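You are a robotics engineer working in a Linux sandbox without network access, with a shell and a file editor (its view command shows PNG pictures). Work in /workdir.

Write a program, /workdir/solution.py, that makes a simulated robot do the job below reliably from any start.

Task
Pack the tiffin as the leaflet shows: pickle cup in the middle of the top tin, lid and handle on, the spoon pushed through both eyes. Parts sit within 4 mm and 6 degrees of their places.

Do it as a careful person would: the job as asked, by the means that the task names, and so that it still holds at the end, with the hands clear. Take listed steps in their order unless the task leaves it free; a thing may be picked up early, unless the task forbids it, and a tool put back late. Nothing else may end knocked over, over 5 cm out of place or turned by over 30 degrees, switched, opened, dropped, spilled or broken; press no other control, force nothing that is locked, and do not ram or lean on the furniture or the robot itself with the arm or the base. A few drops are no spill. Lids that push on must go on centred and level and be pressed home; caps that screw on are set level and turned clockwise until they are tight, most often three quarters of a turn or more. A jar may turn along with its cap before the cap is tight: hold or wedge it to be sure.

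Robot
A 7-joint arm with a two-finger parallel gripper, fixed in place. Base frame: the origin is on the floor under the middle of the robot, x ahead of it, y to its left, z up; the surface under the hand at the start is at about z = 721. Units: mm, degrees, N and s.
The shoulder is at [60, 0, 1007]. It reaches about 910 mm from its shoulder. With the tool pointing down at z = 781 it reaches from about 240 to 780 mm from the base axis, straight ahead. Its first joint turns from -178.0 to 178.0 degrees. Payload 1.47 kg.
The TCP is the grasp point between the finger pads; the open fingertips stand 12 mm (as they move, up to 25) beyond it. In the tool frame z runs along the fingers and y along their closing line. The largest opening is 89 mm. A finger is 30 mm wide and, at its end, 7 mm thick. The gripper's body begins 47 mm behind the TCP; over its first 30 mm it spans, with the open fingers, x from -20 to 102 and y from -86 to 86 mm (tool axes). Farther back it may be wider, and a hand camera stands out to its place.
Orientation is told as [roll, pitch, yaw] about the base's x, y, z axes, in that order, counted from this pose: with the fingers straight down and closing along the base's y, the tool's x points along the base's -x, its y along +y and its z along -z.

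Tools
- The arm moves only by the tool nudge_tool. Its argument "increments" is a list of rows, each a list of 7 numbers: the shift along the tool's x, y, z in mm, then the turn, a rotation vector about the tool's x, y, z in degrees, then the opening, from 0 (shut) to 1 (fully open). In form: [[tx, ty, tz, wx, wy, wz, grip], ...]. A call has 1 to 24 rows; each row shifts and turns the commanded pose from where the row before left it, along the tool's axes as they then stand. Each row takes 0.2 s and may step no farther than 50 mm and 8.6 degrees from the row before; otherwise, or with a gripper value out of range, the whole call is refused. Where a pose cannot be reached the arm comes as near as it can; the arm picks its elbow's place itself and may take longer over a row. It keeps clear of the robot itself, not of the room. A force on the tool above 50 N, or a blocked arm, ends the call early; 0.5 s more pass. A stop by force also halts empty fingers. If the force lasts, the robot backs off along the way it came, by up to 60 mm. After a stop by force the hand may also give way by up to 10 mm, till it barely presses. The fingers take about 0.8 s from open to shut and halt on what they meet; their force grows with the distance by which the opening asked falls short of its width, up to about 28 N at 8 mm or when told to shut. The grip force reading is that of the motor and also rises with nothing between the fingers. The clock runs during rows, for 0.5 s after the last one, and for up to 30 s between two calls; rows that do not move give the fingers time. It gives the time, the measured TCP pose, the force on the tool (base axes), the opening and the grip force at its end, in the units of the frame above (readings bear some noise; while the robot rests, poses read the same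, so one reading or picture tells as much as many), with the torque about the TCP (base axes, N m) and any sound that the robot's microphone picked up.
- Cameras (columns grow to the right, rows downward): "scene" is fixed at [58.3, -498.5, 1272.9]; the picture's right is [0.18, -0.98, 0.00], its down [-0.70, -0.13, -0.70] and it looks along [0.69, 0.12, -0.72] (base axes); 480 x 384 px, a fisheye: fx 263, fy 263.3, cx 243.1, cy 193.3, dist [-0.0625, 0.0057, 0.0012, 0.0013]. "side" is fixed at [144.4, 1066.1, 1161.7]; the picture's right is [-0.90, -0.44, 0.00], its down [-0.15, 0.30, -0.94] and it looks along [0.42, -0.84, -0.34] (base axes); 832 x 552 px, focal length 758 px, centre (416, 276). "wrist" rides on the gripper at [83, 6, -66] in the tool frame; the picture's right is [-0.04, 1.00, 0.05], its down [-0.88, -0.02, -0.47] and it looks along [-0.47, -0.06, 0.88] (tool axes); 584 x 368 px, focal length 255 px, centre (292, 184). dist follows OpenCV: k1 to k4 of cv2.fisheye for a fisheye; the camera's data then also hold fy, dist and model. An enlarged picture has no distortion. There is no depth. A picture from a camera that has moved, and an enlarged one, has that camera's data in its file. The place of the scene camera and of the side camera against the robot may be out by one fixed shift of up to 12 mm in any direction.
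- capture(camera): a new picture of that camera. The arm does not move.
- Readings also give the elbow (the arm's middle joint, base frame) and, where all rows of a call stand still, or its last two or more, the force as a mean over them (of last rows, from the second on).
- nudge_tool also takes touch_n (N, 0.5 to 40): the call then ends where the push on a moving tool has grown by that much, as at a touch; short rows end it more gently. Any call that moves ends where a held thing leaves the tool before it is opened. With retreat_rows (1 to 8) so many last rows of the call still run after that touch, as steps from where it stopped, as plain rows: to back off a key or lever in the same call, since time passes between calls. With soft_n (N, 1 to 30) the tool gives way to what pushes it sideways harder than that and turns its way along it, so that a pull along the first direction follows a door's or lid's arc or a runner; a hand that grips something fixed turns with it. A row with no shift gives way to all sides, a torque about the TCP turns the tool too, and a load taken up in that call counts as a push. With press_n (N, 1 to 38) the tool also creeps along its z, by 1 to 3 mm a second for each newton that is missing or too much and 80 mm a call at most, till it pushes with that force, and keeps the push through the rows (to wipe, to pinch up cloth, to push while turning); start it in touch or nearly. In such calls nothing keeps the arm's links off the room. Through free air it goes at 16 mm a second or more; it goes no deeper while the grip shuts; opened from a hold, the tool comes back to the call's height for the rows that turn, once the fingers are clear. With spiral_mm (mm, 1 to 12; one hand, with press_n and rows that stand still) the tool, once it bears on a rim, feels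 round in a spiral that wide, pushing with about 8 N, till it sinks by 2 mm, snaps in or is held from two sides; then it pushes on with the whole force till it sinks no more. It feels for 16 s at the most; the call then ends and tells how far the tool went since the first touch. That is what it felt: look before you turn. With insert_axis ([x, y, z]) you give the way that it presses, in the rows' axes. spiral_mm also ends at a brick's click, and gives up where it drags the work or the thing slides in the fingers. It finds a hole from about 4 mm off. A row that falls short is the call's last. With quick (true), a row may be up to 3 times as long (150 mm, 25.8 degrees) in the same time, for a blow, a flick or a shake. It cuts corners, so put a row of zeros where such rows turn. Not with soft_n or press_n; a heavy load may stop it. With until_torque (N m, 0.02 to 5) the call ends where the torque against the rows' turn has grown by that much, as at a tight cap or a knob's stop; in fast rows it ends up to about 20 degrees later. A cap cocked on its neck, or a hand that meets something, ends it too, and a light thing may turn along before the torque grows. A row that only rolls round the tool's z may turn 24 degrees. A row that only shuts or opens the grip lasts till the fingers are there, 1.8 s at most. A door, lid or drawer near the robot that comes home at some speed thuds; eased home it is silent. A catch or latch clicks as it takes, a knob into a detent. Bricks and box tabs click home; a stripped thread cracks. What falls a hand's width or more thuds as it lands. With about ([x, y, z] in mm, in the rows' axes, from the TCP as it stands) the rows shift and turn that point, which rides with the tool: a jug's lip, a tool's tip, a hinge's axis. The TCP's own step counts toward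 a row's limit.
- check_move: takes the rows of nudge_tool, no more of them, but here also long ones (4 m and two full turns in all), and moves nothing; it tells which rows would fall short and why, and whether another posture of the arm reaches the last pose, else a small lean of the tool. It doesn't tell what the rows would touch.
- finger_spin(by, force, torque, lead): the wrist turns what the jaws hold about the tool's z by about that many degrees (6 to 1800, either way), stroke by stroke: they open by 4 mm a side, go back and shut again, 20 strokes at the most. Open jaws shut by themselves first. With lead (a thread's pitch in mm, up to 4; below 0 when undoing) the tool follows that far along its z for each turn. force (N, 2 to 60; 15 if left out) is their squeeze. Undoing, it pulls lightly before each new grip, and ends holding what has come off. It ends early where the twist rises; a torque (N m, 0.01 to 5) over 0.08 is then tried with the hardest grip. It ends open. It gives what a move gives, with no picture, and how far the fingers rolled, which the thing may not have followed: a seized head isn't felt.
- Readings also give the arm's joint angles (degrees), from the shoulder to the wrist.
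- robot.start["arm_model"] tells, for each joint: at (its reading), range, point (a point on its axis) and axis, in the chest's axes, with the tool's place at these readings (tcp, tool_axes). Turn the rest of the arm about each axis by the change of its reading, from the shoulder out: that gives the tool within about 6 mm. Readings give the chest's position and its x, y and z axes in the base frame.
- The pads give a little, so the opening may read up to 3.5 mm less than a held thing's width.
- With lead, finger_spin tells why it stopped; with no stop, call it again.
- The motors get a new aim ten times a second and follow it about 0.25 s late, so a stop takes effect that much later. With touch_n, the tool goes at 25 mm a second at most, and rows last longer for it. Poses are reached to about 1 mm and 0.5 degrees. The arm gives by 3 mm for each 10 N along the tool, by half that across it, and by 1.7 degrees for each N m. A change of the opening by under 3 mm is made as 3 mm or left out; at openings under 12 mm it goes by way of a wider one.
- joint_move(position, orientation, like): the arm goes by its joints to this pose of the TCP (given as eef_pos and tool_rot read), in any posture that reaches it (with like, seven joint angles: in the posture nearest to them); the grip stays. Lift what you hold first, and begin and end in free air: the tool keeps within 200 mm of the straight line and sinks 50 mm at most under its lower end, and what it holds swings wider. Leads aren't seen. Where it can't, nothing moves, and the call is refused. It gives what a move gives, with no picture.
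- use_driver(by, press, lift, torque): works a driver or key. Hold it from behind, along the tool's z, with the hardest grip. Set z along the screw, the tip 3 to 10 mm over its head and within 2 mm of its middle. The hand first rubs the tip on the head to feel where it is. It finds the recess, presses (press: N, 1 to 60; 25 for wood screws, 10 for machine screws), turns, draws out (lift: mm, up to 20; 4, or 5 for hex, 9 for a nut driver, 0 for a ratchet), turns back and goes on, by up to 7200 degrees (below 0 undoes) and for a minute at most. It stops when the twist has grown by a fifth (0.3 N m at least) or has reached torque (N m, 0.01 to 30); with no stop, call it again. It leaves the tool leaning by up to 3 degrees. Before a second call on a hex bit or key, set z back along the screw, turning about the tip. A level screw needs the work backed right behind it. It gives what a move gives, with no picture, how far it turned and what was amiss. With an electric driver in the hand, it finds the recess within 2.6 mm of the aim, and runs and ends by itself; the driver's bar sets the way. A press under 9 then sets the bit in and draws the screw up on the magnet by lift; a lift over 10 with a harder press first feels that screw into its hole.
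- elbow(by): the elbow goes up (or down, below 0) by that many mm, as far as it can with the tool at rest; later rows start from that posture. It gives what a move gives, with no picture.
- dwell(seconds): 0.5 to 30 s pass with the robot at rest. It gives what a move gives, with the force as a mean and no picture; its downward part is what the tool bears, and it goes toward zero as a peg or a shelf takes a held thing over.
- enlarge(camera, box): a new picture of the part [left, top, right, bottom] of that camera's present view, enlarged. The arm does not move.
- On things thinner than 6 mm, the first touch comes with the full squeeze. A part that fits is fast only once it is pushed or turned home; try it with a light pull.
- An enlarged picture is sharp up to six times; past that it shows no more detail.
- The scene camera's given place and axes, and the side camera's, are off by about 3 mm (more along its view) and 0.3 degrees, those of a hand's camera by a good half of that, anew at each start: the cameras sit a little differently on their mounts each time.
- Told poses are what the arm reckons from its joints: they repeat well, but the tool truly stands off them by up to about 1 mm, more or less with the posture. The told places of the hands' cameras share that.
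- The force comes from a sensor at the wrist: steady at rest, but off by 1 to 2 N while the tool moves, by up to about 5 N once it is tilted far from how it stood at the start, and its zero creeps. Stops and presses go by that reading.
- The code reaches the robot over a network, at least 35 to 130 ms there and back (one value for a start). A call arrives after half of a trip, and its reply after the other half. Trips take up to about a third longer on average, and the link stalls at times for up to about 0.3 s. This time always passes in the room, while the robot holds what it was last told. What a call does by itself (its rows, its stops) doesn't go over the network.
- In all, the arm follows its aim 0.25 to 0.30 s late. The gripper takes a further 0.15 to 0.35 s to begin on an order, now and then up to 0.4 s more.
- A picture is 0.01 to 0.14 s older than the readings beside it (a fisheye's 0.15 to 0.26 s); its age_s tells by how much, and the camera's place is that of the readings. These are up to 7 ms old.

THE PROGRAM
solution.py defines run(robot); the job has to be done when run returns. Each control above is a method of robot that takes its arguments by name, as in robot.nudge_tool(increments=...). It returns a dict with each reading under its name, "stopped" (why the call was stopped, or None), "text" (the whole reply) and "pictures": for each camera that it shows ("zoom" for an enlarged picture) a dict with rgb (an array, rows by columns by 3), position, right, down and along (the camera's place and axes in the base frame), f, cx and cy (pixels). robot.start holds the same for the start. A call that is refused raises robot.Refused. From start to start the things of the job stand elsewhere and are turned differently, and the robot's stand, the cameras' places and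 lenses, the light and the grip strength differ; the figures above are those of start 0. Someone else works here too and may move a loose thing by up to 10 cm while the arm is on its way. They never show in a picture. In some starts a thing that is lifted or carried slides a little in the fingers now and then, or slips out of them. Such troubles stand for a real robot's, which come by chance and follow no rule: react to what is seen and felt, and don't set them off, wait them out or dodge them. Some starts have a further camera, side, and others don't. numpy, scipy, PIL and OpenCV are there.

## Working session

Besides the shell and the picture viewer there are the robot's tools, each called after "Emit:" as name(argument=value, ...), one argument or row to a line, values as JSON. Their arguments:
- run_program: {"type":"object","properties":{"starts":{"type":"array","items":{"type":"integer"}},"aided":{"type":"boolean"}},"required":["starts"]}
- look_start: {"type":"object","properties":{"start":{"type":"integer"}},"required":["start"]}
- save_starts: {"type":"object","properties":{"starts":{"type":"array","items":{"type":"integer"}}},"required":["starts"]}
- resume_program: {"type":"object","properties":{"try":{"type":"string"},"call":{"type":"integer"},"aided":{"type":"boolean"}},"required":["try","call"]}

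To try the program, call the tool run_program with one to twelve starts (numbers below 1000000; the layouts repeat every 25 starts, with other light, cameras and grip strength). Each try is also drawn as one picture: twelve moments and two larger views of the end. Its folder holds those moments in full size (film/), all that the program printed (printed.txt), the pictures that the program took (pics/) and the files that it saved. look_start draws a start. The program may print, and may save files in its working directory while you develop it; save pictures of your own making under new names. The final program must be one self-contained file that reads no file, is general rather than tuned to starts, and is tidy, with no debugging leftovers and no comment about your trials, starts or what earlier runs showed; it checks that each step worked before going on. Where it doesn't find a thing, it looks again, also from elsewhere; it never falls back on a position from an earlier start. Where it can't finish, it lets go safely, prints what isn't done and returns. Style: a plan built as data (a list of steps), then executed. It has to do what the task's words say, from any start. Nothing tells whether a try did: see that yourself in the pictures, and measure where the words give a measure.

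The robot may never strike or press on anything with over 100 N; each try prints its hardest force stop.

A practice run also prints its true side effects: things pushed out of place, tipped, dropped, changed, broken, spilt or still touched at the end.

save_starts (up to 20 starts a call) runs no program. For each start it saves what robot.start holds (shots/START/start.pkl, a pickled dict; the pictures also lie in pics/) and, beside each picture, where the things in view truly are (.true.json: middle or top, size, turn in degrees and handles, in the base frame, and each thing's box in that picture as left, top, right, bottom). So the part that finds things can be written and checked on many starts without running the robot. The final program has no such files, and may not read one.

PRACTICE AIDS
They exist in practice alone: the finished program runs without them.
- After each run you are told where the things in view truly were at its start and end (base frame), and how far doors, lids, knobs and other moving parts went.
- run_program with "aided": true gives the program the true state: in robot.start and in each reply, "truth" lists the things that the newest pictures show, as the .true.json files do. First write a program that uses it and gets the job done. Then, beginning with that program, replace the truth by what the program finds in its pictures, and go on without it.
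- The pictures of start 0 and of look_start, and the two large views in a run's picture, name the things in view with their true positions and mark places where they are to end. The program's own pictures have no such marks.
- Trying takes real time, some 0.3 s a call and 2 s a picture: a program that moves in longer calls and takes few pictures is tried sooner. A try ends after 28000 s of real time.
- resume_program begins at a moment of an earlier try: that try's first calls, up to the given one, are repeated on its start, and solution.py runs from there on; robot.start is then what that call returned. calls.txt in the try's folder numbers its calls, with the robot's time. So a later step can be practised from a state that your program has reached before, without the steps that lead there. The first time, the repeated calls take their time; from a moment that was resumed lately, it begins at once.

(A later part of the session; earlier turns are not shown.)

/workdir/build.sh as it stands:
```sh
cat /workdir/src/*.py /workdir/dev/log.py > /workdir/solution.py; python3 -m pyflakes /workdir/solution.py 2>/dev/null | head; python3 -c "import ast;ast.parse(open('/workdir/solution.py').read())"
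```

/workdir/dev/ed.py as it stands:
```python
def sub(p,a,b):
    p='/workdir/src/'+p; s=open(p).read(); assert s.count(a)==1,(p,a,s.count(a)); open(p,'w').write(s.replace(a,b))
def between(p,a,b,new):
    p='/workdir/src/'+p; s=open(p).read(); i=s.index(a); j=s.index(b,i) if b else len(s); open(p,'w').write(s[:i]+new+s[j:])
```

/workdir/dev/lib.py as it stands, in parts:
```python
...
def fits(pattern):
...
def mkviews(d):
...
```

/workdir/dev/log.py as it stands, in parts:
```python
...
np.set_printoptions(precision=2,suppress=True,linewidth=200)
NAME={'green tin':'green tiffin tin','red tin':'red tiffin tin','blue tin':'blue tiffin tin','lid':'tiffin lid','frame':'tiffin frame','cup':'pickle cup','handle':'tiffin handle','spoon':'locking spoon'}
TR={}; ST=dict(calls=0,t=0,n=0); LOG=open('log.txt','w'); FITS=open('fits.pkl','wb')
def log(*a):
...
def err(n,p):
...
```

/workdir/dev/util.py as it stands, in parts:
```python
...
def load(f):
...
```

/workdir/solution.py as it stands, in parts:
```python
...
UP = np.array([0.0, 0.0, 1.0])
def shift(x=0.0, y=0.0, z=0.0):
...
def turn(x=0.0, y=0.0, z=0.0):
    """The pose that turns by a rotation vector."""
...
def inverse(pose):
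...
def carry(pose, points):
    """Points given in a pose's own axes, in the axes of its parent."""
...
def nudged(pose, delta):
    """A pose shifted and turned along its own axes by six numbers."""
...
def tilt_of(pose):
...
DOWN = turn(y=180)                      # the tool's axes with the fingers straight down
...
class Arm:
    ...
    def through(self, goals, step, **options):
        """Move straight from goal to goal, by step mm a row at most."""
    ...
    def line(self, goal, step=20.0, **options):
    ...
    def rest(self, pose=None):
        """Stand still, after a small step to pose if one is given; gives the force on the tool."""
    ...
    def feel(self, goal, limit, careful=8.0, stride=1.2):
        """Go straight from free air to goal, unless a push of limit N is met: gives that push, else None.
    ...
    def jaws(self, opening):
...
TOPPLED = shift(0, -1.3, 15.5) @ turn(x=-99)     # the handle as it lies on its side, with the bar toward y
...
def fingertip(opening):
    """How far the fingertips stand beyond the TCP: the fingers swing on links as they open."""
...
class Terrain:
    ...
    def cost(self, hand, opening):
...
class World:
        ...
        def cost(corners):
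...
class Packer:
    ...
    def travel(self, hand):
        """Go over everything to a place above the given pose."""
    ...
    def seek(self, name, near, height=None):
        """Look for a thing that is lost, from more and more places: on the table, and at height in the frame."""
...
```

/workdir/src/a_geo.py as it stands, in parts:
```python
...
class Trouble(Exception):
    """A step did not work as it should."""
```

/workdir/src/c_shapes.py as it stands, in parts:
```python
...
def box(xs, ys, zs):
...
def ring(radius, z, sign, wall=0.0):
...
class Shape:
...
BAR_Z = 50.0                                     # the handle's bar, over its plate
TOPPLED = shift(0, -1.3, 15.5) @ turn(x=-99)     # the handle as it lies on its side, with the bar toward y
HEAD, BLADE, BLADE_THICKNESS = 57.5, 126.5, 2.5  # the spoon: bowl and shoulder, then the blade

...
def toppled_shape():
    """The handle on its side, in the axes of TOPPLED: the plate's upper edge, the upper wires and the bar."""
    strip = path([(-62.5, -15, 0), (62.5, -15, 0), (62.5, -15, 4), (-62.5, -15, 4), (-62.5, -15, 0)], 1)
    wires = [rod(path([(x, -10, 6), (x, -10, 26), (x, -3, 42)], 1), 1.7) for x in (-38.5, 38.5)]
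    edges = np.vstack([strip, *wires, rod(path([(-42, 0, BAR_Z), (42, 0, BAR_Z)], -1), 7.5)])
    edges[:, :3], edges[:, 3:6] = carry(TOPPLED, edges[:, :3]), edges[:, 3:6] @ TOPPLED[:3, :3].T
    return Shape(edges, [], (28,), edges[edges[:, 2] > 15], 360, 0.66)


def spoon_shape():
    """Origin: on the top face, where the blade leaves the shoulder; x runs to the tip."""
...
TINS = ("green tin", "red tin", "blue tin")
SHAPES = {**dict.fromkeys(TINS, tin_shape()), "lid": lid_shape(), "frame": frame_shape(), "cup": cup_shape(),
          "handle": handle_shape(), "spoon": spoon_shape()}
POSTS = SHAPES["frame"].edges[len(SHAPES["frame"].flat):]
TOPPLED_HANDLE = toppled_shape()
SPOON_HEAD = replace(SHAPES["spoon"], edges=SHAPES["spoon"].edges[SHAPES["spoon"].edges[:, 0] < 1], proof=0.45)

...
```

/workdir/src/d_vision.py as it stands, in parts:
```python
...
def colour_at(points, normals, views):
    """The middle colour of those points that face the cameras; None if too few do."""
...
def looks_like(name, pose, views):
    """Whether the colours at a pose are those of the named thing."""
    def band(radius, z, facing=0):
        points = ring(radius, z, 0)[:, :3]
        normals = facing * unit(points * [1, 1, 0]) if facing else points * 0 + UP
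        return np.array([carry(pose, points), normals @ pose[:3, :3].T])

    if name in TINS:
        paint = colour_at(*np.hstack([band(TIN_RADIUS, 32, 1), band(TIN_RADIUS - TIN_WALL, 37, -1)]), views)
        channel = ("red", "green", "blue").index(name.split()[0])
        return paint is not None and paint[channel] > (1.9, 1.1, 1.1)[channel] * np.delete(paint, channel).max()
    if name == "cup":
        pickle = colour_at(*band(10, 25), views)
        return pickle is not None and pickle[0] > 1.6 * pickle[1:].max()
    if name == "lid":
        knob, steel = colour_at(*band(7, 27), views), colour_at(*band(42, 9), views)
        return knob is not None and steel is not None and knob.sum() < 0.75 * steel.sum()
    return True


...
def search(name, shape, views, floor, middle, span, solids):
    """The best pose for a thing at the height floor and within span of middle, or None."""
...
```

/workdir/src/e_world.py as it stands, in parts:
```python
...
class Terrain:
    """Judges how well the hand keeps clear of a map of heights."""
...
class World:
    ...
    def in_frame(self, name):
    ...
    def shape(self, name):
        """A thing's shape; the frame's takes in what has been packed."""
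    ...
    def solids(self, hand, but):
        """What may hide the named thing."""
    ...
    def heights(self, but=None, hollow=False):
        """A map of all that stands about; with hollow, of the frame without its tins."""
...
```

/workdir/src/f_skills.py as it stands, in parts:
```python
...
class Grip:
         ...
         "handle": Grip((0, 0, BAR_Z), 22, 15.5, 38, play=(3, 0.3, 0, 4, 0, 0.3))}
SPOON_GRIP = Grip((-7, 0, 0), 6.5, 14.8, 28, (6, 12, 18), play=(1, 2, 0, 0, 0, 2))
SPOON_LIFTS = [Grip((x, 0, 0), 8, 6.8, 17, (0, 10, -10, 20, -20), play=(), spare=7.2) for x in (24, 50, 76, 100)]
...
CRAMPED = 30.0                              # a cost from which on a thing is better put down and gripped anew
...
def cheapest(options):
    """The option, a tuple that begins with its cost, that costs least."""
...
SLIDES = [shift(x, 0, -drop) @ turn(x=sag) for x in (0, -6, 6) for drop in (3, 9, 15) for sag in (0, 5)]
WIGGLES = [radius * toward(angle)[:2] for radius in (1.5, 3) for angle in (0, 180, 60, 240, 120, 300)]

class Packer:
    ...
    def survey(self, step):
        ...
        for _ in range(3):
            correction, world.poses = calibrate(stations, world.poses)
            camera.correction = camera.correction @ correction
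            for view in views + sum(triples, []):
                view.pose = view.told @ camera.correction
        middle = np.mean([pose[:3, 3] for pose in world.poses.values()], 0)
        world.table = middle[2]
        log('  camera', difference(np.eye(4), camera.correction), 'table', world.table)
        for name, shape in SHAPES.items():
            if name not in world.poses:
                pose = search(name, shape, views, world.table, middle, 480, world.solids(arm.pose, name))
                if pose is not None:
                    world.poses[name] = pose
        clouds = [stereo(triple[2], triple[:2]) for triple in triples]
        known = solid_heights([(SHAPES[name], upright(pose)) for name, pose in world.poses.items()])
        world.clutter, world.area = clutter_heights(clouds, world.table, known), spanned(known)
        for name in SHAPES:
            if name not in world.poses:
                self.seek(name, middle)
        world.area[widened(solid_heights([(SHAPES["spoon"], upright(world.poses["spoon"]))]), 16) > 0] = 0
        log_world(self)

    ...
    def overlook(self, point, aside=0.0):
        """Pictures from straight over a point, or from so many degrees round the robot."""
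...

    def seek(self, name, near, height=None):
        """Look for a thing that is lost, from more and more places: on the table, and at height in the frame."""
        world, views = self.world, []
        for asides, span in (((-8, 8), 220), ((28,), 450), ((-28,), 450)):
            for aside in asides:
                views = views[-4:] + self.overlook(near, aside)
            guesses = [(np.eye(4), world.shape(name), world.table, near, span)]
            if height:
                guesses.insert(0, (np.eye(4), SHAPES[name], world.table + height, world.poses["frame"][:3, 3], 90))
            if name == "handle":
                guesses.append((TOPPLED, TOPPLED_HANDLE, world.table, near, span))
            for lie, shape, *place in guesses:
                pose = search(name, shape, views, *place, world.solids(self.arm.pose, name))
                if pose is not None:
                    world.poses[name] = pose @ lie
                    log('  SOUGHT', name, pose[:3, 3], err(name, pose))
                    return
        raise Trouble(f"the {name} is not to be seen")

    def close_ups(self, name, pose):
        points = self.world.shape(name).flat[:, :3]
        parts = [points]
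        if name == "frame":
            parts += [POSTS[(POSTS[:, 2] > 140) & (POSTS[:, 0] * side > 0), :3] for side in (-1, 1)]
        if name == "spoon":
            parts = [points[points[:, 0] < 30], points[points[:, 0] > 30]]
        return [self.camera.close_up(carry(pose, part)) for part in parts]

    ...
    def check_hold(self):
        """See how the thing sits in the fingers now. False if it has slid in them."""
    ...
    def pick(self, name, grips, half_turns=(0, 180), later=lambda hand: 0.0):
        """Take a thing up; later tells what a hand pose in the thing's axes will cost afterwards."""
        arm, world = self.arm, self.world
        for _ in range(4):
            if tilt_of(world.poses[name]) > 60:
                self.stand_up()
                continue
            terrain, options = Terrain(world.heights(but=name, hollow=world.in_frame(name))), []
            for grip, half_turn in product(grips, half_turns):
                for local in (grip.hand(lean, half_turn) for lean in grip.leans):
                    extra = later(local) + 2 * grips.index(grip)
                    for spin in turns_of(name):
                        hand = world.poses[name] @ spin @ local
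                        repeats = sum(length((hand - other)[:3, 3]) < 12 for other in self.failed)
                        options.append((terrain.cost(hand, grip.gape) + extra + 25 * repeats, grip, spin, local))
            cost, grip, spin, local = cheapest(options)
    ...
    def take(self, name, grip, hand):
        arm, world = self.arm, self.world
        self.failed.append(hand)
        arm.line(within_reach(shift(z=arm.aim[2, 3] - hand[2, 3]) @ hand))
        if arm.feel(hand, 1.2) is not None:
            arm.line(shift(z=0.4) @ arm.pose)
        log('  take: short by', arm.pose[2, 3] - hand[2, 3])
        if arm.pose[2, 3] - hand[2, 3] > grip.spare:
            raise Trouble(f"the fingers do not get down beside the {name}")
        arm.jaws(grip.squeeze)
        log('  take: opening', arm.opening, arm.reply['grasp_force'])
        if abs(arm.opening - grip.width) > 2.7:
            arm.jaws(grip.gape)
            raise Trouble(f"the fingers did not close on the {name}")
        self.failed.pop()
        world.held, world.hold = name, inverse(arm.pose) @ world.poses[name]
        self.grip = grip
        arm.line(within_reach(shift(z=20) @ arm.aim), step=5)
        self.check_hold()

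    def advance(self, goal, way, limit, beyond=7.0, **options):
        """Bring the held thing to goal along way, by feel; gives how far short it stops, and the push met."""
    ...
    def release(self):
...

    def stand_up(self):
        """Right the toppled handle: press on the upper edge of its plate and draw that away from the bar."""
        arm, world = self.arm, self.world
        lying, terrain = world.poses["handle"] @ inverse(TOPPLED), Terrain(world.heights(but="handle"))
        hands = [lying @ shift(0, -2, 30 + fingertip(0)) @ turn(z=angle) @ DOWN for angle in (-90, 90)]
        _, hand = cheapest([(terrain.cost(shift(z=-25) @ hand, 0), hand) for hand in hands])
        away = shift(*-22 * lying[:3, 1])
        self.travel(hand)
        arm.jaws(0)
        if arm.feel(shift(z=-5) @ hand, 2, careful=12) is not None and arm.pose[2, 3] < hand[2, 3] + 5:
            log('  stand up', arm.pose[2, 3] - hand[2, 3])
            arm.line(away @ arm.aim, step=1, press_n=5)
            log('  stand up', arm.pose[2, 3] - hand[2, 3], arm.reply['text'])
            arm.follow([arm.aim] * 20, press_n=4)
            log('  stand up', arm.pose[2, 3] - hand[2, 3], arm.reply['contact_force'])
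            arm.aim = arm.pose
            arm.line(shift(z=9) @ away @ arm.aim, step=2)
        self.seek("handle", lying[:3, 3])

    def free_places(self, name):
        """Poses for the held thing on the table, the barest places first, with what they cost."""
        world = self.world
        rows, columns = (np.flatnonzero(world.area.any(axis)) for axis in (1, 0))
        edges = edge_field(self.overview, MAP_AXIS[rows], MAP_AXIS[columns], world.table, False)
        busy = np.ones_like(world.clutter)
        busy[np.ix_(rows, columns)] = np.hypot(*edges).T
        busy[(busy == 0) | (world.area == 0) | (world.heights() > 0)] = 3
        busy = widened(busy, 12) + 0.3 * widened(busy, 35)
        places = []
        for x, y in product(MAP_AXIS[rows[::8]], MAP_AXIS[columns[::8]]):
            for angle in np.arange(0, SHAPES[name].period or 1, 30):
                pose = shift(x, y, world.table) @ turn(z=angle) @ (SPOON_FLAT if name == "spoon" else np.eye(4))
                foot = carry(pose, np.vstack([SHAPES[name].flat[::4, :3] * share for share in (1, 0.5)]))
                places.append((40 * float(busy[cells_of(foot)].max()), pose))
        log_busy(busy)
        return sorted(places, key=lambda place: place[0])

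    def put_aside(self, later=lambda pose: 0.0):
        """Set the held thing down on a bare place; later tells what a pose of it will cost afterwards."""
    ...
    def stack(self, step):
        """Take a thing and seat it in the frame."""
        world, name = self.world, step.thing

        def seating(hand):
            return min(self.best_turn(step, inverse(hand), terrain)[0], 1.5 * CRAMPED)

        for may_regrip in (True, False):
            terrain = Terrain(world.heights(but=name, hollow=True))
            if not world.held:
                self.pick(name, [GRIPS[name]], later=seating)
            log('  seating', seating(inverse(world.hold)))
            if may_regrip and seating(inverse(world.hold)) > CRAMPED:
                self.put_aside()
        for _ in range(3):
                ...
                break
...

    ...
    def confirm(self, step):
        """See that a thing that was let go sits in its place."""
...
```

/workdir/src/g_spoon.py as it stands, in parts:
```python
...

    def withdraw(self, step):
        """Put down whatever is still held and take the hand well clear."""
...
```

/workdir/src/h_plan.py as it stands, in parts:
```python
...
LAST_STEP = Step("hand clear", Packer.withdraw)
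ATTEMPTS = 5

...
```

```bash
cd /workdir/dev && cat > r2.py <<'E'

def _run(robot):
    P=Packer(robot); w=P.world; arm=P.arm; P.camera.correction=nudged(np.eye(4),[-3.15,.43,1.34,.13,.23,-.08])
    w.table=719.; w.poses={'frame':shift(444,219,719.7)@turn(z=-72)}
    P.seek('handle',np.array([416,412,790.]))
    lying=w.poses["handle"] @ inverse(TOPPLED)
    hands = [lying @ shift(0, -2, 30 + fingertip(0)) @ turn(z=angle) @ DOWN for angle in (-90, 90)]
    hand=min(hands,key=strain); P.travel(hand); arm.jaws(0); arm.line(shift(z=5)@hand); zero=arm.rest()
    arm.feel(shift(z=-8) @ hand, 10, careful=12)
    for k in range(22):
        f=arm.rest(shift(*-1.5*lying[:3,1])@shift(z=-max(0,(k-10)*.08))@arm.aim)-zero; robot.capture(camera='wrist'); t=TR['tiffin handle']
        log('S',k,carry(inverse(lying),arm.pose[:3,3])-fingertip(0)*UP,f@lying[:3,:3],t['tilt'],carry(inverse(lying),t['centre']))
E
cd ..; cat src/*.py dev/log.py dev/r2.py > solution.py
```

```text
(no output)
```

Emit:
resume_program(
  try="025_start7",
  call=538,
  aided=true,
)

```text
start 7: the program ran to its end; ended at 798 s after 72 calls; force stops 0; side effects: none; picture: runs/027_start7/film.png
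truly, at the start (base frame, mm): tiffin frame middle [444.0, 219.0, 807.0], turned -72.0 degrees; green tiffin tin middle [563.0, 589.0, 743.0], turned 163.0 degrees; red tiffin tin middle [391.0, 570.0, 743.0], turned 11.0 degrees; blue tiffin tin middle [554.0, 309.0, 743.0], turned -13.0 degrees; pickle cup middle [597.0, 448.0, 732.0], turned -174.0 degrees; tiffin lid middle [320.0, 221.0, 732.0], turned -84.0 degrees; tiffin handle middle [417.0, 416.0, 748.0], turned -65.0 degrees; locking spoon middle [319.0, 396.0, 725.0], turned -102.0 degrees; spoon rest middle [321.0, 382.0, 728.0], turned -52.0 degrees
truly, at the end (base frame, mm): tiffin frame middle [444.0, 219.0, 807.0], turned -72.0 degrees; green tiffin tin middle [444.0, 220.0, 747.0], turned -50.0 degrees; red tiffin tin middle [445.0, 220.0, 789.0], turned 51.0 degrees; blue tiffin tin middle [445.0, 220.0, 831.0], turned 45.0 degrees; tiffin lid middle [446.0, 220.0, 862.0], turned -146.0 degrees; tiffin handle middle [379.0, 405.0, 731.0], turned -64.0 degrees; locking spoon middle [319.0, 396.0, 725.0], turned -102.0 degrees; spoon rest middle [321.0, 381.0, 728.0], turned -52.0 degrees; green pot lid middle [500.0, 725.0, 732.0], turned 3.0 degrees; stirring spoon middle [370.0, 728.0, 785.0], turned -56.0 degrees; white pot lid middle [599.0, 714.0, 732.0], turned 9.0 degrees; leaflet middle [779.0, 430.0, 852.0], turned -94.0 degrees; spoon block middle [340.0, 771.0, 737.0], turned -56.0 degrees; spacer sleeve middle [425.0, 778.0, 736.0], turned 6.0 degrees; stirring spoon middle [345.0, 765.0, 785.0], turned -56.0 degrees; green fennel pot middle [517.0, 812.0, 754.0], turned 26.0 degrees
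```

```bash
cd /workdir; grep " S " runs/027_start7/log.txt | cut -d' ' -f4- | sed 's/  */ /g'
```

```text
0 [ 0.12 -5.7 28.54] [-1.88 -0.03 10.84] 92 [-0.32 25.91 12.94]
1 [-0.03 -6.83 28.44] [-1.26 0.14 10.66] 91 [ 0.22 24.61 13.94]
2 [ 0.09 -7.32 28.34] [-2.17 2.41 11.77] 89 [ 0.22 24.61 13.94]
3 [ 0.16 -9.73 28.54] [-1.68 1.56 11.11] 84 [-0.16 23.68 16.94]
4 [ -0.04 -11.27 28.74] [-1.93 0.77 10.69] 82 [ 0.37 22.37 17.94]
5 [ -0.2 -12.94 28.44] [-1.82 0.19 10.38] 79 [-0.01 21.45 18.94]
6 [ -0.08 -14.72 28.44] [-1.69 -0.39 10.29] 75 [-0.4 20.53 20.94]
7 [ -0.13 -16.66 28.14] [-1.08 -0.75 9.83] 71 [-0.25 18.3 21.94]
8 [ -0.14 -18.49 27.64] [-0.93 -1.31 9.21] 68 [ 0.29 16.99 23.94]
9 [ -0.13 -20.02 27.14] [-0.66 -1.96 8.54] 65 [-0.1 16.07 24.94]
10 [ -0.11 -21.54 26.64] [-0.5 -1.79 7.19] 62 [ 0.44 14.76 25.94]
11 [ 0.04 -22.47 26.44] [-0.45 -2.16 6.84] 60 [ 0.05 13.84 25.94]
12 [ -0.08 -23.29 25.94] [-0.31 -1.92 5.74] 58 [-0.33 12.91 26.94]
13 [ 0.05 -25.29 24.94] [-0.43 -2.2 5.23] 54 [-0.18 10.68 27.94]
14 [ -0.37 -25.01 21.44] [-0.23 -0.41 0.81] 42 [-0.87 14.22 29.94]
15 [ -0.4 -26.62 21.14] [-0.11 -0.39 0.6 ] 41 [-0.87 14.22 30.94]
16 [ -0.45 -27.79 20.44] [-0.15 -0.21 0.43] 39 [-0.33 12.91 30.94]
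17 [ -0.49 -29.19 19.54] [-0. -0.09 0.32] 37 [-0.72 11.99 30.94]
18 [ 0.22 -31.11 18.64] [-0.1 -0.21 0.08] 100 [ 3.69 32.91 10.94]
19 [ -0.36 -32.49 18.94] [-0.17 -0.21 0.11] 100 [ 3.69 32.91 10.94]
20 [ -0.75 -33.95 18.04] [-0.03 -0.18 0.06] 100 [ 3.69 32.91 10.94]
21 [ -0.35 -34.55 16.74] [-0.1 -0.15 0.19] 100 [ 3.69 32.91 10.94]
```

```bash
cd /workdir/dev && python3 - <<'E'
from ed import *
between('f_skills.py','''        hands = [lying @ shift(0, -2''','''        self.seek("handle", lying''','''        hands = [lying @ shift(0, 2, 30 + fingertip(0)) @ turn(z=angle) @ DOWN for angle in (-90, 90)]
        _, hand = cheapest([(terrain.cost(shift(z=-25) @ hand, 0), hand) for hand in hands])
        self.travel(hand)
        arm.jaws(0)
        if arm.feel(shift(z=-8) @ hand, 7, careful=14) is not None and arm.pose[2, 3] < hand[2, 3] + 5:
            log('  stand up', (arm.pose - hand)[:3, 3] @ lying[:3, :3])
            arm.through([shift(*lying[:3, :3] @ point) @ arm.aim for point in RIGHTING_STROKE], step=1.5)
''')
sub('f_skills.py','''WIGGLES =''','''RIGHTING_STROKE = [(0, -11, 0), (0, -19, -2), (0, -23, -11), (0, -25, -20), (0, -45, -18)]
WIGGLES =''')
E
cat > r2.py <<'E'

def _run(robot):
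    P=Packer(robot); w=P.world; T={t['name']:t for t in robot.start['truth']}
    far=P.arm.pose[0,3]>500
    P.camera.correction=nudged(np.eye(4),[-3.15,.43,1.34,.13,.23,-.08] if not far else [0]*6)
    w.table=725.3 if far else 719.; w.poses={'frame':shift(635,313,w.table) if far else shift(444,219,719.7)@turn(z=-72)}
    P.seek('handle',P.arm.pose[:3,3])
    P.stand_up()
    print(tilt_of(w.poses['handle']))
E
cd ..; cat src/*.py dev/log.py dev/r2.py > solution.py
```

```text
(no output)
```

Emit:
resume_program(
  try="025_start7",
  call=538,
  aided=true,
)

```text
start 7: the program ran to its end; ended at 786 s after 40 calls; force stops 0; side effects: none; picture: runs/028_start7/film.png
truly, at the start (base frame, mm): tiffin frame middle [444.0, 219.0, 807.0], turned -72.0 degrees; green tiffin tin middle [563.0, 589.0, 743.0], turned 163.0 degrees; red tiffin tin middle [391.0, 570.0, 743.0], turned 11.0 degrees; blue tiffin tin middle [554.0, 309.0, 743.0], turned -13.0 degrees; pickle cup middle [597.0, 448.0, 732.0], turned -174.0 degrees; tiffin lid middle [320.0, 221.0, 732.0], turned -84.0 degrees; tiffin handle middle [417.0, 416.0, 748.0], turned -65.0 degrees; locking spoon middle [319.0, 396.0, 725.0], turned -102.0 degrees; spoon rest middle [321.0, 382.0, 728.0], turned -52.0 degrees
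truly, at the end (base frame, mm): tiffin frame middle [444.0, 219.0, 807.0], turned -72.0 degrees; green tiffin tin middle [444.0, 220.0, 747.0], turned -50.0 degrees; red tiffin tin middle [445.0, 220.0, 789.0], turned 51.0 degrees; blue tiffin tin middle [445.0, 220.0, 831.0], turned 45.0 degrees; tiffin lid middle [446.0, 220.0, 862.0], turned -146.0 degrees; tiffin handle middle [416.0, 416.0, 748.0], turned -67.0 degrees; locking spoon middle [319.0, 396.0, 725.0], turned -102.0 degrees; spoon rest middle [321.0, 382.0, 728.0], turned -52.0 degrees; stirring spoon middle [370.0, 728.0, 785.0], turned -56.0 degrees; stirring spoon middle [345.0, 765.0, 785.0], turned -56.0 degrees; carrier handle middle [315.0, 809.0, 796.0], turned 34.0 degrees
8.537736462515939e-07
```

Emit:
resume_program(
  try="021_start8",
  call=611,
  aided=true,
)

```text
start 8: the program ran to its end; ended at 847 s after 31 calls; force stops 0; side effects: none; picture: runs/029_start8/film.png
truly, at the start (base frame, mm): tiffin frame middle [635.0, 313.0, 813.0], turned -178.0 degrees; green tiffin tin middle [656.0, 129.0, 749.0], turned -155.0 degrees; red tiffin tin middle [438.0, 523.0, 749.0], turned -97.0 degrees; blue tiffin tin middle [583.0, 476.0, 749.0], turned 2.0 degrees; pickle cup middle [547.0, 380.0, 738.0], turned 17.0 degrees; tiffin lid middle [404.0, 167.0, 739.0], turned 118.0 degrees; tiffin handle middle [537.0, 163.0, 754.0], turned 62.0 degrees; locking spoon middle [374.0, 332.0, 743.0], turned -110.0 degrees; spoon rest middle [371.0, 322.0, 734.0], turned -80.0 degrees
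truly, at the end (base frame, mm): tiffin frame middle [635.0, 313.0, 813.0], turned -178.0 degrees; green tiffin tin middle [636.0, 313.0, 753.0], turned -144.0 degrees; red tiffin tin middle [636.0, 314.0, 795.0], turned -136.0 degrees; blue tiffin tin middle [637.0, 314.0, 837.0], turned -26.0 degrees; pickle cup middle [635.0, 314.0, 838.0], turned -96.0 degrees; tiffin lid middle [637.0, 314.0, 869.0], turned 109.0 degrees; tiffin handle middle [537.0, 217.0, 737.0], turned 122.0 degrees; locking spoon middle [374.0, 332.0, 743.0], turned -110.0 degrees; spoon rest middle [371.0, 322.0, 734.0], turned -80.0 degrees; stirring spoon middle [439.0, 629.0, 791.0], turned -85.0 degrees; leaflet middle [865.0, 340.0, 858.0], turned -100.0 degrees
81.0
```

```bash
cd /workdir/dev && grep -E "stride|stand" ../runs/029*/log.txt | tail -3; python3 - <<'E'
from ed import *
sub('c_shapes.py','''TOPPLED_HANDLE = toppled_shape()
''','')
sub('c_shapes.py','''"spoon": spoon_shape()}''','''"toppled handle": toppled_shape(), "spoon": spoon_shape()}
PARTS = (*TINS, "lid", "frame", "cup", "handle", "spoon")''')
sub('c_shapes.py','''TOPPLED = shift(0, -1.3, 15.5) @ turn(x=-99)     # the handle as it lies on its side, with the bar toward y
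''','')
sub('c_shapes.py','''    """The handle on its side, in the axes of TOPPLED: the plate's upper edge, the upper wires and the bar."""
''','''    """The handle on its side: the plate's upper edge, the upper wires and, toward y, the bar."""
    lie = shift(0, -1.3, 15.5) @ turn(x=-99)
''')
sub('c_shapes.py','carry(TOPPLED, edges[:, :3]), edges[:, 3:6] @ TOPPLED[:3, :3].T','carry(lie, edges[:, :3]), edges[:, 3:6] @ lie[:3, :3].T')
sub('c_shapes.py','''    return Shape(edges, [], (28,)''','''    solids = [box((-62, 62), (1, 4), (0, 29)), box((-44, 44), (43, 53), (0, 12))]
    return Shape(edges, solids, (28,)''')
sub('f_skills.py','''        for name, shape in SHAPES.items():
            if name not in world.poses:
                pose = search(name, shape,''','''        for name in PARTS:
            if name not in world.poses:
                pose = search(name, SHAPES[name],''')
sub('f_skills.py','for name in SHAPES:','for name in PARTS:')
between('f_skills.py','    def seek(self','    def close_ups','''    def seek(self, name, near, height=None):
        """Look for a thing that is lost, from more and more places: at height in the frame, and on the table."""
        world, views = self.world, []
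        forms = [name] + [form for form in SHAPES if form != name and (form in name or name in form)]
        for asides, span in (((-8, 8), 220), ((28,), 450), ((-28,), 450)):
            for aside in asides:
                views = views[-4:] + self.overlook(near, aside)
            guesses = [(name, world.table + height, world.poses["frame"][:3, 3], 90)] if height else []
            for form, *place in guesses + [(form, world.table, near, span) for form in forms]:
                pose = search(form, world.shape(form), views, *place, world.solids(self.arm.pose, name))
                if pose is not None:
                    world.poses.pop(name, None)
                    world.poses[form] = pose
                    log('  SOUGHT', form, pose[:3, 3], err(form, pose))
                    if form != name:
                        raise Trouble(f"found the {form} instead of the {name}")
                    return
        raise Trouble(f"the {name} is not to be seen")

''')
sub('f_skills.py','''            if tilt_of(world.poses[name]) > 60:
                self.stand_up()
                continue
''','')
between('f_skills.py','    def stand_up(self','    def free_places','')
sub('g_spoon.py','''    def withdraw(self''','''    def stand_up(self, name="toppled handle"):
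        """Right the handle: press on the upper edge of its plate, draw that away from the bar and down."""
        arm, world = self.arm, self.world
        terrain = Terrain(world.heights(but=name))

        def stroke(pose, hand):
            return [shift(*pose[:3, :3] @ point) @ hand for point in RIGHTING_STROKE]

        def best_hand(pose):
            hands = [pose @ shift(0, 2, 30 + fingertip(0)) @ turn(z=angle) @ DOWN for angle in (-90, 90)]
            options = [(max(terrain.cost(way, 0) for way in stroke(pose, hand)), hand) for hand in hands]
            return min(options, key=lambda option: option[0])

        if not world.held and best_hand(world.poses[name])[0] > CRAMPED:
            self.pick(name, TOPPLED_GRIPS)
        if world.held:
            self.put_aside(lambda pose: best_hand(pose)[0])
        _, hand = cheapest([best_hand(world.poses[name])])
        log('stand up', _)
        self.travel(hand)
        arm.jaws(0)
        if arm.feel(shift(z=-9) @ hand, 7, careful=15) is not None and arm.pose[2, 3] < hand[2, 3] + 5:
            arm.through(stroke(world.poses[name], arm.aim), step=1.5)
        with suppress(Trouble):
            self.seek(name, hand[:3, 3])
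        if name in world.poses:
            raise Trouble("the handle does not stand up")

    def withdraw(self''')
sub('f_skills.py','''SPOON_GRIP =''','''TOPPLED_GRIPS = [Grip((0, 48, 7.5), 6, 15.5, 34, play=()), Grip((0, 2, 25), 14, 4.0, 26, play=())]
SPOON_GRIP =''')
sub('f_skills.py','''        for may_regrip in (True, False):
''','''        if "toppled handle" in world.poses:
            self.stand_up()
        if not world.held and world.in_frame(name) and not step.press:
            with suppress(Trouble):
                return self.confirm(step)
        for may_regrip in (True, False):
''')
sub('f_skills.py','''        self.check_hold()

    def advance''','''        if not self.check_hold():
            self.advance(world.poses[name], -UP, 2.0)
            self.release()
            raise Trouble(f"the {name} has slid in the fingers")

    def advance''')
sub('h_plan.py','ATTEMPTS = 5','ATTEMPTS = 8')
p='log.py'; s=open(p).read(); s=s.replace("'spoon':'locking spoon'}","'spoon':'locking spoon','toppled handle':'tiffin handle'}"); open(p,'w').write(s)
E
cat > t15.py <<'E'
from lib import *
def cols(pose,V):
    def band(r,z): p=ring(r,z,0)[:,:3]; return carry(pose,p),p*0+UP
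    return colour_at(*band(7,27),V),colour_at(*band(42,9),V),colour_at(*band(27,11),V)
for d in fits('025'):
    if d['name']=='lid' and d['tag'] in('confirm','track'): print(d['run'],'lid',*cols(d['pose'],mkviews(d)))
    if d['name']=='cup' and d['tag']=='confirm': print('   FALSE',*cols(d['pose']@shift(z=30),mkviews(d)))
E
python3 t15.py
```

```text
[18 835s]       stride 19.71 [2.11 0.51 4.09] [ 0.12 -0.65  5.14]
[19 837s]       stride 18.51 [2.01 0.51 4.79] [ 1.28 -0.21  6.09]
[20 838s]       stride 17.31 [2.41 0.51 5.49] [ 0.41 -0.68  6.99]
   FALSE [93.  54.5 32. ] [49. 52. 44.] [75.5 51.  34. ]
025_start10 lid [63. 52. 45.] [195.  173.5 151. ] [171. 154. 134.]
025_start10 lid [38. 32. 28.] [131. 118. 107.] [101.5  92.   86. ]
025_start10 lid [64. 54. 47.] [164.5 147.  130. ] [165.5 149.  128. ]
   FALSE [76.  40.5 18. ] [42. 42. 52.] [65.  41.  28.5]
025_start11 lid [51. 42. 39.] [156.5 134.  121. ] [142. 123. 108.]
025_start11 lid [108.  75.  38.] [103.  73.  40.] [105.  77.  42.]
025_start11 lid [47. 39. 35.] [129.5 113.5 105. ] [129. 112.  99.]
025_start11 lid [41. 36. 35.] [123. 110. 102.] [113.5  98.5  91.5]
025_start11 lid [54. 44. 40.] [140. 121. 107.] [126.  113.5 104.5]
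   FALSE [90. 50. 15.] [45. 44. 49.] [82.  51.5 26.5]
025_start13 lid [50. 41. 38.] [146.5 129.5 121. ] [133. 118. 109.]
025_start13 lid [35. 30. 29.] [121. 107. 102.] [103.5  91.5  91.5]
025_start13 lid [46. 40. 37.] [127.5 113.5 108.5] [125.  110.5 102.5]
   FALSE [64.5 36.5 25. ] [53. 48. 41.] [54.  42.  30.5]
025_start14 lid [57. 55. 49.] [174.  174.5 157.5] [153. 156. 138.]
025_start14 lid [49. 48. 44.] [139.5 140.  130. ] [124. 127. 113.]
025_start14 lid [56.  55.5 49. ] [172.5 170.5 148.5] [148.  149.  134.5]
   FALSE [110.5  70.   36. ] [59. 54. 55.] [99.5 66.  46.5]
025_start7 lid [81. 74. 67.] [203.5 194.  180.5] [197. 189. 185.]
025_start7 lid [66. 61. 59.] [203. 191. 179.] [129. 118. 117.]
025_start7 lid [63. 59. 54.] [197.5 187.  170. ] [184.5 175.  165. ]
```

```bash
cd /workdir/dev && python3 - <<'E'
from ed import *
sub('d_vision.py','''        return knob is not None and steel is not None and knob.sum() < 0.75 * steel.sum()
''','''        if knob is None or steel is None:
            return False
        return knob.sum() < 0.75 * steel.sum() and np.ptp(knob) < 0.48 * knob.max()
''')
E
cd ..; sh build.sh; cat > ok.py <<'E'
import sys,glob,pickle,numpy as np,re
for d in sorted(sum([glob.glob(f'/workdir/runs/{a}*') for a in sys.argv[1:]],[])):
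    try: T=pickle.load(open(d+'/TR.pkl','rb')); F=np.array(T['tiffin frame']['centre'])
    except Exception: print(d,'no truth'); continue
    o=[]
    for n,z in (('green tiffin tin',-60),('red tiffin tin',-18),('blue tiffin tin',24),('pickle cup',25),('tiffin lid',55.5),('tiffin handle',98),('locking spoon',72.5)):
        v=np.array(T[n]['centre'])-F; o.append(f"{np.hypot(*v[:2]):.1f}/{v[2]-z:.0f}")
    print(d.split('/')[-1],*o,'spoon tilt',T['locking spoon']['tilt'])
E
python3 ok.py 025
```

```text
025_start10 1.0/0 1.4/0 1.0/0 2.2/0 1.0/-0 1.0/0 20.0/0 spoon tilt 0
025_start11 1.0/0 1.4/0 1.0/0 1.0/0 1.0/0 0.0/0 20.6/0 spoon tilt 0
025_start12 238.1/-4 214.3/-46 167.6/-88 101.8/-100 216.1/-130 105.6/-157 249.2/-146 spoon tilt 10
025_start13 1.0/0 2.2/0 2.2/0 2.2/0 2.2/-0 0.0/0 20.0/0 spoon tilt 0
025_start14 1.4/0 1.0/0 1.4/0 1.0/0 1.4/-0 0.0/0 20.2/-0 spoon tilt 0
025_start7 1.0/0 1.4/0 1.4/0 2.0/0 2.2/-0 193.9/-174 216.7/-154 spoon tilt 0
```

Emit:
run_program(
  starts=[37,15,16,17,18,19],
  aided=true,
)

```text
start 37: the program ran to its end; ended at 515 s after 401 calls; force stops 0; side effects: none; picture: runs/030_start37/film.png
truly, at the start (base frame, mm): tiffin frame middle [448.0, 530.0, 804.0], turned -103.0 degrees; green tiffin tin middle [495.0, 729.0, 740.0], turned 6.0 degrees; red tiffin tin middle [300.0, 685.0, 740.0], turned -98.0 degrees; blue tiffin tin middle [498.0, 370.0, 740.0], turned 75.0 degrees; pickle cup middle [354.0, 491.0, 729.0], turned 170.0 degrees; tiffin lid middle [347.0, 339.0, 729.0], turned -32.0 degrees; tiffin handle middle [384.0, 614.0, 745.0], turned 12.0 degrees; locking spoon middle [200.0, 506.0, 730.0], turned -85.0 degrees; spoon rest middle [214.0, 496.0, 725.0], turned -50.0 degrees
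truly, at the end (base frame, mm): tiffin frame middle [448.0, 530.0, 804.0], turned -103.0 degrees; green tiffin tin middle [415.0, 753.0, 740.0], turned 103.0 degrees; red tiffin tin middle [300.0, 685.0, 740.0], turned -98.0 degrees; blue tiffin tin middle [498.0, 370.0, 740.0], turned 75.0 degrees; pickle cup middle [354.0, 491.0, 729.0], turned 170.0 degrees; tiffin lid middle [347.0, 339.0, 729.0], turned -32.0 degrees; tiffin handle middle [384.0, 614.0, 745.0], turned 12.0 degrees; locking spoon middle [200.0, 506.0, 730.0], turned -85.0 degrees; white pot lid middle [475.0, 859.0, 729.0], turned 4.0 degrees; green pot lid middle [383.0, 850.0, 729.0], turned -17.0 degrees; stirring spoon middle [247.0, 867.0, 782.0], turned -43.0 degrees; leaflet middle [696.0, 583.0, 849.0], turned -94.0 degrees; white sugar pot middle [517.0, 943.0, 751.0], turned 10.0 degrees; green fennel pot middle [399.0, 958.0, 751.0], turned -34.0 degrees; stirring spoon middle [215.0, 897.0, 782.0], turned -43.0 degrees; spoon block middle [208.0, 902.0, 734.0], turned -43.0 degrees
green tin into the frame, attempt 1: the green tin has slid in the fingers
green tin into the frame, attempt 2: the green tin has slid in the fingers
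green tin into the frame, attempt 3: the green tin has slid in the fingers
green tin into the frame, attempt 4: the green tin has slid in the fingers
green tin into the frame, attempt 5: the green tin has slid in the fingers
green tin into the frame, attempt 6: the green tin has slid in the fingers
green tin into the frame, attempt 7: the green tin has slid in the fingers
green tin into the frame, attempt 8: the green tin has slid in the fingers
Not done: green tin into the frame; red tin onto the green one; blue tin onto the red one; pickle cup into the middle of the blue tin; lid on, pressed home; handle over both posts; spoon off its rest; spoon through both eyes; spoon pushed home

start 15: the program ran to its end; ended at 572 s after 416 calls; force stops 0; side effects: none; picture: runs/030_start15/film.png
truly, at the start (base frame, mm): tiffin frame middle [568.0, 373.0, 820.0], turned -85.0 degrees; green tiffin tin middle [614.0, 548.0, 756.0], turned -46.0 degrees; red tiffin tin middle [633.0, 210.0, 756.0], turned 30.0 degrees; blue tiffin tin middle [471.0, 615.0, 756.0], turned 134.0 degrees; pickle cup middle [326.0, 408.0, 745.0], turned -112.0 degrees; tiffin lid middle [370.0, 232.0, 745.0], turned -26.0 degrees; tiffin handle middle [450.0, 364.0, 761.0], turned -87.0 degrees; locking spoon middle [389.0, 415.0, 750.0], turned -89.0 degrees; spoon rest middle [391.0, 404.0, 741.0], turned -86.0 degrees; stirring spoon middle [403.0, 729.0, 798.0], turned -66.0 degrees
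truly, at the end (base frame, mm): tiffin frame middle [568.0, 373.0, 820.0], turned -85.0 degrees; green tiffin tin middle [620.0, 550.0, 756.0], turned -11.0 degrees; red tiffin tin middle [633.0, 210.0, 756.0], turned 30.0 degrees; blue tiffin tin middle [471.0, 615.0, 756.0], turned 134.0 degrees; pickle cup middle [326.0, 408.0, 745.0], turned -112.0 degrees; tiffin lid middle [370.0, 232.0, 745.0], turned -26.0 degrees; tiffin handle middle [450.0, 364.0, 761.0], turned -87.0 degrees; locking spoon middle [389.0, 415.0, 750.0], turned -89.0 degrees; leaflet middle [838.0, 382.0, 865.0], turned -82.0 degrees; white pot lid middle [623.0, 716.0, 745.0], turned -46.0 degrees; spoon rest middle [391.0, 404.0, 741.0], turned -86.0 degrees; green pot lid middle [541.0, 721.0, 745.0], turned 17.0 degrees; stirring spoon middle [403.0, 729.0, 798.0], turned -66.0 degrees; stirring spoon middle [385.0, 770.0, 798.0], turned -66.0 degrees; white sugar pot middle [649.0, 801.0, 767.0], turned 40.0 degrees; green fennel pot middle [522.0, 811.0, 767.0], turned 27.0 degrees
green tin into the frame, attempt 1: the green tin has slid in the fingers
green tin into the frame, attempt 2: the green tin has slid in the fingers
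green tin into the frame, attempt 3: the green tin has slid in the fingers
green tin into the frame, attempt 4: the green tin has slid in the fingers
green tin into the frame, attempt 5: the green tin has slid in the fingers
green tin into the frame, attempt 6: the green tin has slid in the fingers
green tin into the frame, attempt 7: the green tin has slid in the fingers
green tin into the frame, attempt 8: the green tin has slid in the fingers
Not done: green tin into the frame; red tin onto the green one; blue tin onto the red one; pickle cup into the middle of the blue tin; lid on, pressed home; handle over both posts; spoon off its rest; spoon through both eyes; spoon pushed home

start 16: the program ran to its end; ended at 1194 s after 885 calls; force stops 0; side effects: none; picture: runs/030_start16/film.png
truly, at the start (base frame, mm): tiffin frame middle [454.0, 404.0, 807.0], turned -23.0 degrees; green tiffin tin middle [199.0, 452.0, 743.0], turned -70.0 degrees; red tiffin tin middle [336.0, 573.0, 743.0], turned 29.0 degrees; blue tiffin tin middle [562.0, 303.0, 743.0], turned -60.0 degrees; pickle cup middle [279.0, 638.0, 732.0], turned -19.0 degrees; tiffin lid middle [430.0, 174.0, 732.0], turned -29.0 degrees; tiffin handle middle [372.0, 363.0, 748.0], turned -52.0 degrees; locking spoon middle [293.0, 327.0, 737.0], turned -47.0 degrees; spoon rest middle [296.0, 324.0, 728.0], turned -47.0 degrees
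truly, at the end (base frame, mm): tiffin frame middle [455.0, 404.0, 807.0], turned -23.0 degrees; green tiffin tin middle [456.0, 404.0, 747.0], turned -161.0 degrees; red tiffin tin middle [455.0, 405.0, 789.0], turned -43.0 degrees; blue tiffin tin middle [455.0, 405.0, 831.0], turned -121.0 degrees; pickle cup middle [455.0, 405.0, 832.0], turned -101.0 degrees; tiffin lid middle [455.0, 405.0, 862.0], turned -62.0 degrees; tiffin handle middle [455.0, 404.0, 905.0], turned -22.0 degrees; locking spoon middle [436.0, 412.0, 880.0], turned 158.0 degrees; spoon rest middle [296.0, 324.0, 728.0], turned -47.0 degrees; stirring spoon middle [77.0, 543.0, 785.0], turned -34.0 degrees; stirring spoon middle [40.0, 568.0, 785.0], turned -34.0 degrees; green pot lid middle [180.0, 666.0, 732.0], turned -7.0 degrees; white pot lid middle [251.0, 710.0, 732.0], turned 51.0 degrees; carrier handle middle [-5.0, 597.0, 796.0], turned 56.0 degrees; leaflet middle [614.0, 641.0, 852.0], turned -46.0 degrees; spoon block middle [33.0, 571.0, 737.0], turned -34.0 degrees
The tiffin is packed.

start 17: the program ran to its end; ended at 1789 s after 1401 calls; force stops 0; side effects: none; picture: runs/030_start17/film.png
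truly, at the start (base frame, mm): tiffin frame middle [645.0, 196.0, 805.0], turned -21.0 degrees; green tiffin tin middle [636.0, 22.0, 741.0], turned -18.0 degrees; red tiffin tin middle [653.0, 319.0, 741.0], turned 27.0 degrees; blue tiffin tin middle [465.0, 320.0, 741.0], turned 14.0 degrees; pickle cup middle [449.0, 451.0, 730.0], turned 11.0 degrees; tiffin lid middle [481.0, -50.0, 730.0], turned -61.0 degrees; tiffin handle middle [481.0, 113.0, 746.0], turned -94.0 degrees; locking spoon middle [389.0, 132.0, 723.0], turned -104.0 degrees; stirring spoon middle [365.0, 465.0, 783.0], turned -92.0 degrees; stirring spoon middle [367.0, 509.0, 783.0], turned -92.0 degrees; carrier handle middle [368.0, 563.0, 794.0], turned -2.0 degrees; spoon block middle [366.0, 517.0, 735.0], turned -92.0 degrees; green pot lid middle [522.0, 491.0, 730.0], turned 63.0 degrees; spoon rest middle [384.0, 130.0, 726.0], turned -64.0 degrees; spacer sleeve middle [444.0, 546.0, 734.0], turned 44.0 degrees; green fennel pot middle [509.0, 575.0, 752.0], turned 26.0 degrees
truly, at the end (base frame, mm): tiffin frame middle [614.0, 210.0, 805.0], turned -21.0 degrees; green tiffin tin middle [614.0, 211.0, 745.0], turned -28.0 degrees; red tiffin tin middle [613.0, 211.0, 787.0], turned -16.0 degrees; blue tiffin tin middle [612.0, 211.0, 829.0], turned -28.0 degrees; pickle cup middle [615.0, 209.0, 830.0], turned 4.0 degrees; tiffin lid middle [612.0, 211.0, 860.0], turned -47.0 degrees; tiffin handle middle [610.0, 211.0, 905.0], turned 159.0 degrees; locking spoon middle [533.0, 243.0, 842.0], turned 158.0 degrees
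handle over both posts, attempt 1: stopped in row 7: the held thing left the tool; the commanded pose is now the measured one
handle over both posts, attempt 2: found the toppled handle instead of the handle
spoon off its rest, attempt 1: the fingers did not close on the spoon
spoon off its rest, attempt 2: the fingers did not close on the spoon
spoon off its rest, attempt 3: the fingers do not get down beside the spoon
spoon through both eyes, attempt 1: the spoon does not go into its place
spoon through both eyes, attempt 2: stopped in row 3: the held thing left the tool; the commanded pose is now the measured one
spoon through both eyes, attempt 3: the spoon is not to be seen
spoon through both eyes, attempt 4: the spoon is not to be seen
spoon through both eyes, attempt 5: the spoon is not to be seen
spoon through both eyes, attempt 6: the spoon is not to be seen
spoon through both eyes, attempt 7: the spoon is not to be seen
spoon through both eyes, attempt 8: the spoon is not to be seen
Not done: spoon through both eyes; spoon pushed home

start 18: the program ran to its end; ended at 1092 s after 851 calls; force stops 0; side effects: none; picture: runs/030_start18/film.png
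truly, at the start (base frame, mm): tiffin frame middle [601.0, 397.0, 808.0], turned -5.0 degrees; green tiffin tin middle [360.0, 610.0, 744.0], turned 169.0 degrees; red tiffin tin middle [591.0, 257.0, 744.0], turned 49.0 degrees; blue tiffin tin middle [564.0, 597.0, 744.0], turned -147.0 degrees; pickle cup middle [336.0, 394.0, 733.0], turned -58.0 degrees; tiffin lid middle [397.0, 249.0, 733.0], turned 25.0 degrees; tiffin handle middle [460.0, 458.0, 749.0], turned -98.0 degrees; locking spoon middle [403.0, 443.0, 738.0], turned -84.0 degrees; stirring spoon middle [330.0, 740.0, 786.0], turned -99.0 degrees; stirring spoon middle [336.0, 784.0, 786.0], turned -99.0 degrees; spoon rest middle [392.0, 433.0, 729.0], turned -80.0 degrees
truly, at the end (base frame, mm): tiffin frame middle [601.0, 397.0, 808.0], turned -5.0 degrees; green tiffin tin middle [602.0, 397.0, 748.0], turned 104.0 degrees; red tiffin tin middle [603.0, 399.0, 790.0], turned 35.0 degrees; blue tiffin tin middle [602.0, 398.0, 832.0], turned -130.0 degrees; pickle cup middle [601.0, 399.0, 833.0], turned -72.0 degrees; tiffin lid middle [602.0, 399.0, 863.0], turned 0.0 degrees; tiffin handle middle [601.0, 397.0, 906.0], turned 175.0 degrees; locking spoon middle [581.0, 398.0, 881.0], turned 175.0 degrees; spoon rest middle [392.0, 433.0, 729.0], turned -80.0 degrees; stirring spoon middle [330.0, 740.0, 786.0], turned -99.0 degrees; leaflet middle [837.0, 426.0, 853.0], turned -93.0 degrees
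The tiffin is packed.

start 19: the program ran to its end; ended at 1316 s after 979 calls; force stops 0; side effects: none; picture: runs/030_start19/film.png
truly, at the start (base frame, mm): tiffin frame middle [585.0, 331.0, 816.0], turned 5.0 degrees; green tiffin tin middle [457.0, 506.0, 752.0], turned -49.0 degrees; red tiffin tin middle [573.0, 123.0, 752.0], turned -155.0 degrees; blue tiffin tin middle [633.0, 481.0, 752.0], turned -13.0 degrees; pickle cup middle [481.0, 243.0, 741.0], turned -66.0 degrees; tiffin lid middle [377.0, 146.0, 742.0], turned 101.0 degrees; tiffin handle middle [466.0, 360.0, 757.0], turned -146.0 degrees; locking spoon middle [328.0, 334.0, 735.0], turned -87.0 degrees; spoon rest middle [341.0, 323.0, 737.0], turned -38.0 degrees
truly, at the end (base frame, mm): tiffin frame middle [585.0, 331.0, 816.0], turned 5.0 degrees; green tiffin tin middle [586.0, 331.0, 756.0], turned -84.0 degrees; red tiffin tin middle [586.0, 332.0, 798.0], turned -171.0 degrees; blue tiffin tin middle [586.0, 332.0, 840.0], turned -98.0 degrees; pickle cup middle [586.0, 332.0, 841.0], turned 8.0 degrees; tiffin lid middle [586.0, 332.0, 872.0], turned 87.0 degrees; tiffin handle middle [585.0, 331.0, 914.0], turned -176.0 degrees; locking spoon middle [565.0, 328.0, 889.0], turned -176.0 degrees; spoon rest middle [342.0, 323.0, 737.0], turned -38.0 degrees; stirring spoon middle [420.0, 651.0, 794.0], turned -77.0 degrees; leaflet middle [809.0, 282.0, 861.0], turned -99.0 degrees
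lid on, pressed home, attempt 1: the lid has slid in the fingers
lid on, pressed home, attempt 2: stopped in row 10: the held thing left the tool; the commanded pose is now the measured one
handle over both posts, attempt 1: stopped in row 6: the held thing left the tool; the commanded pose is now the measured one
The tiffin is packed.
```

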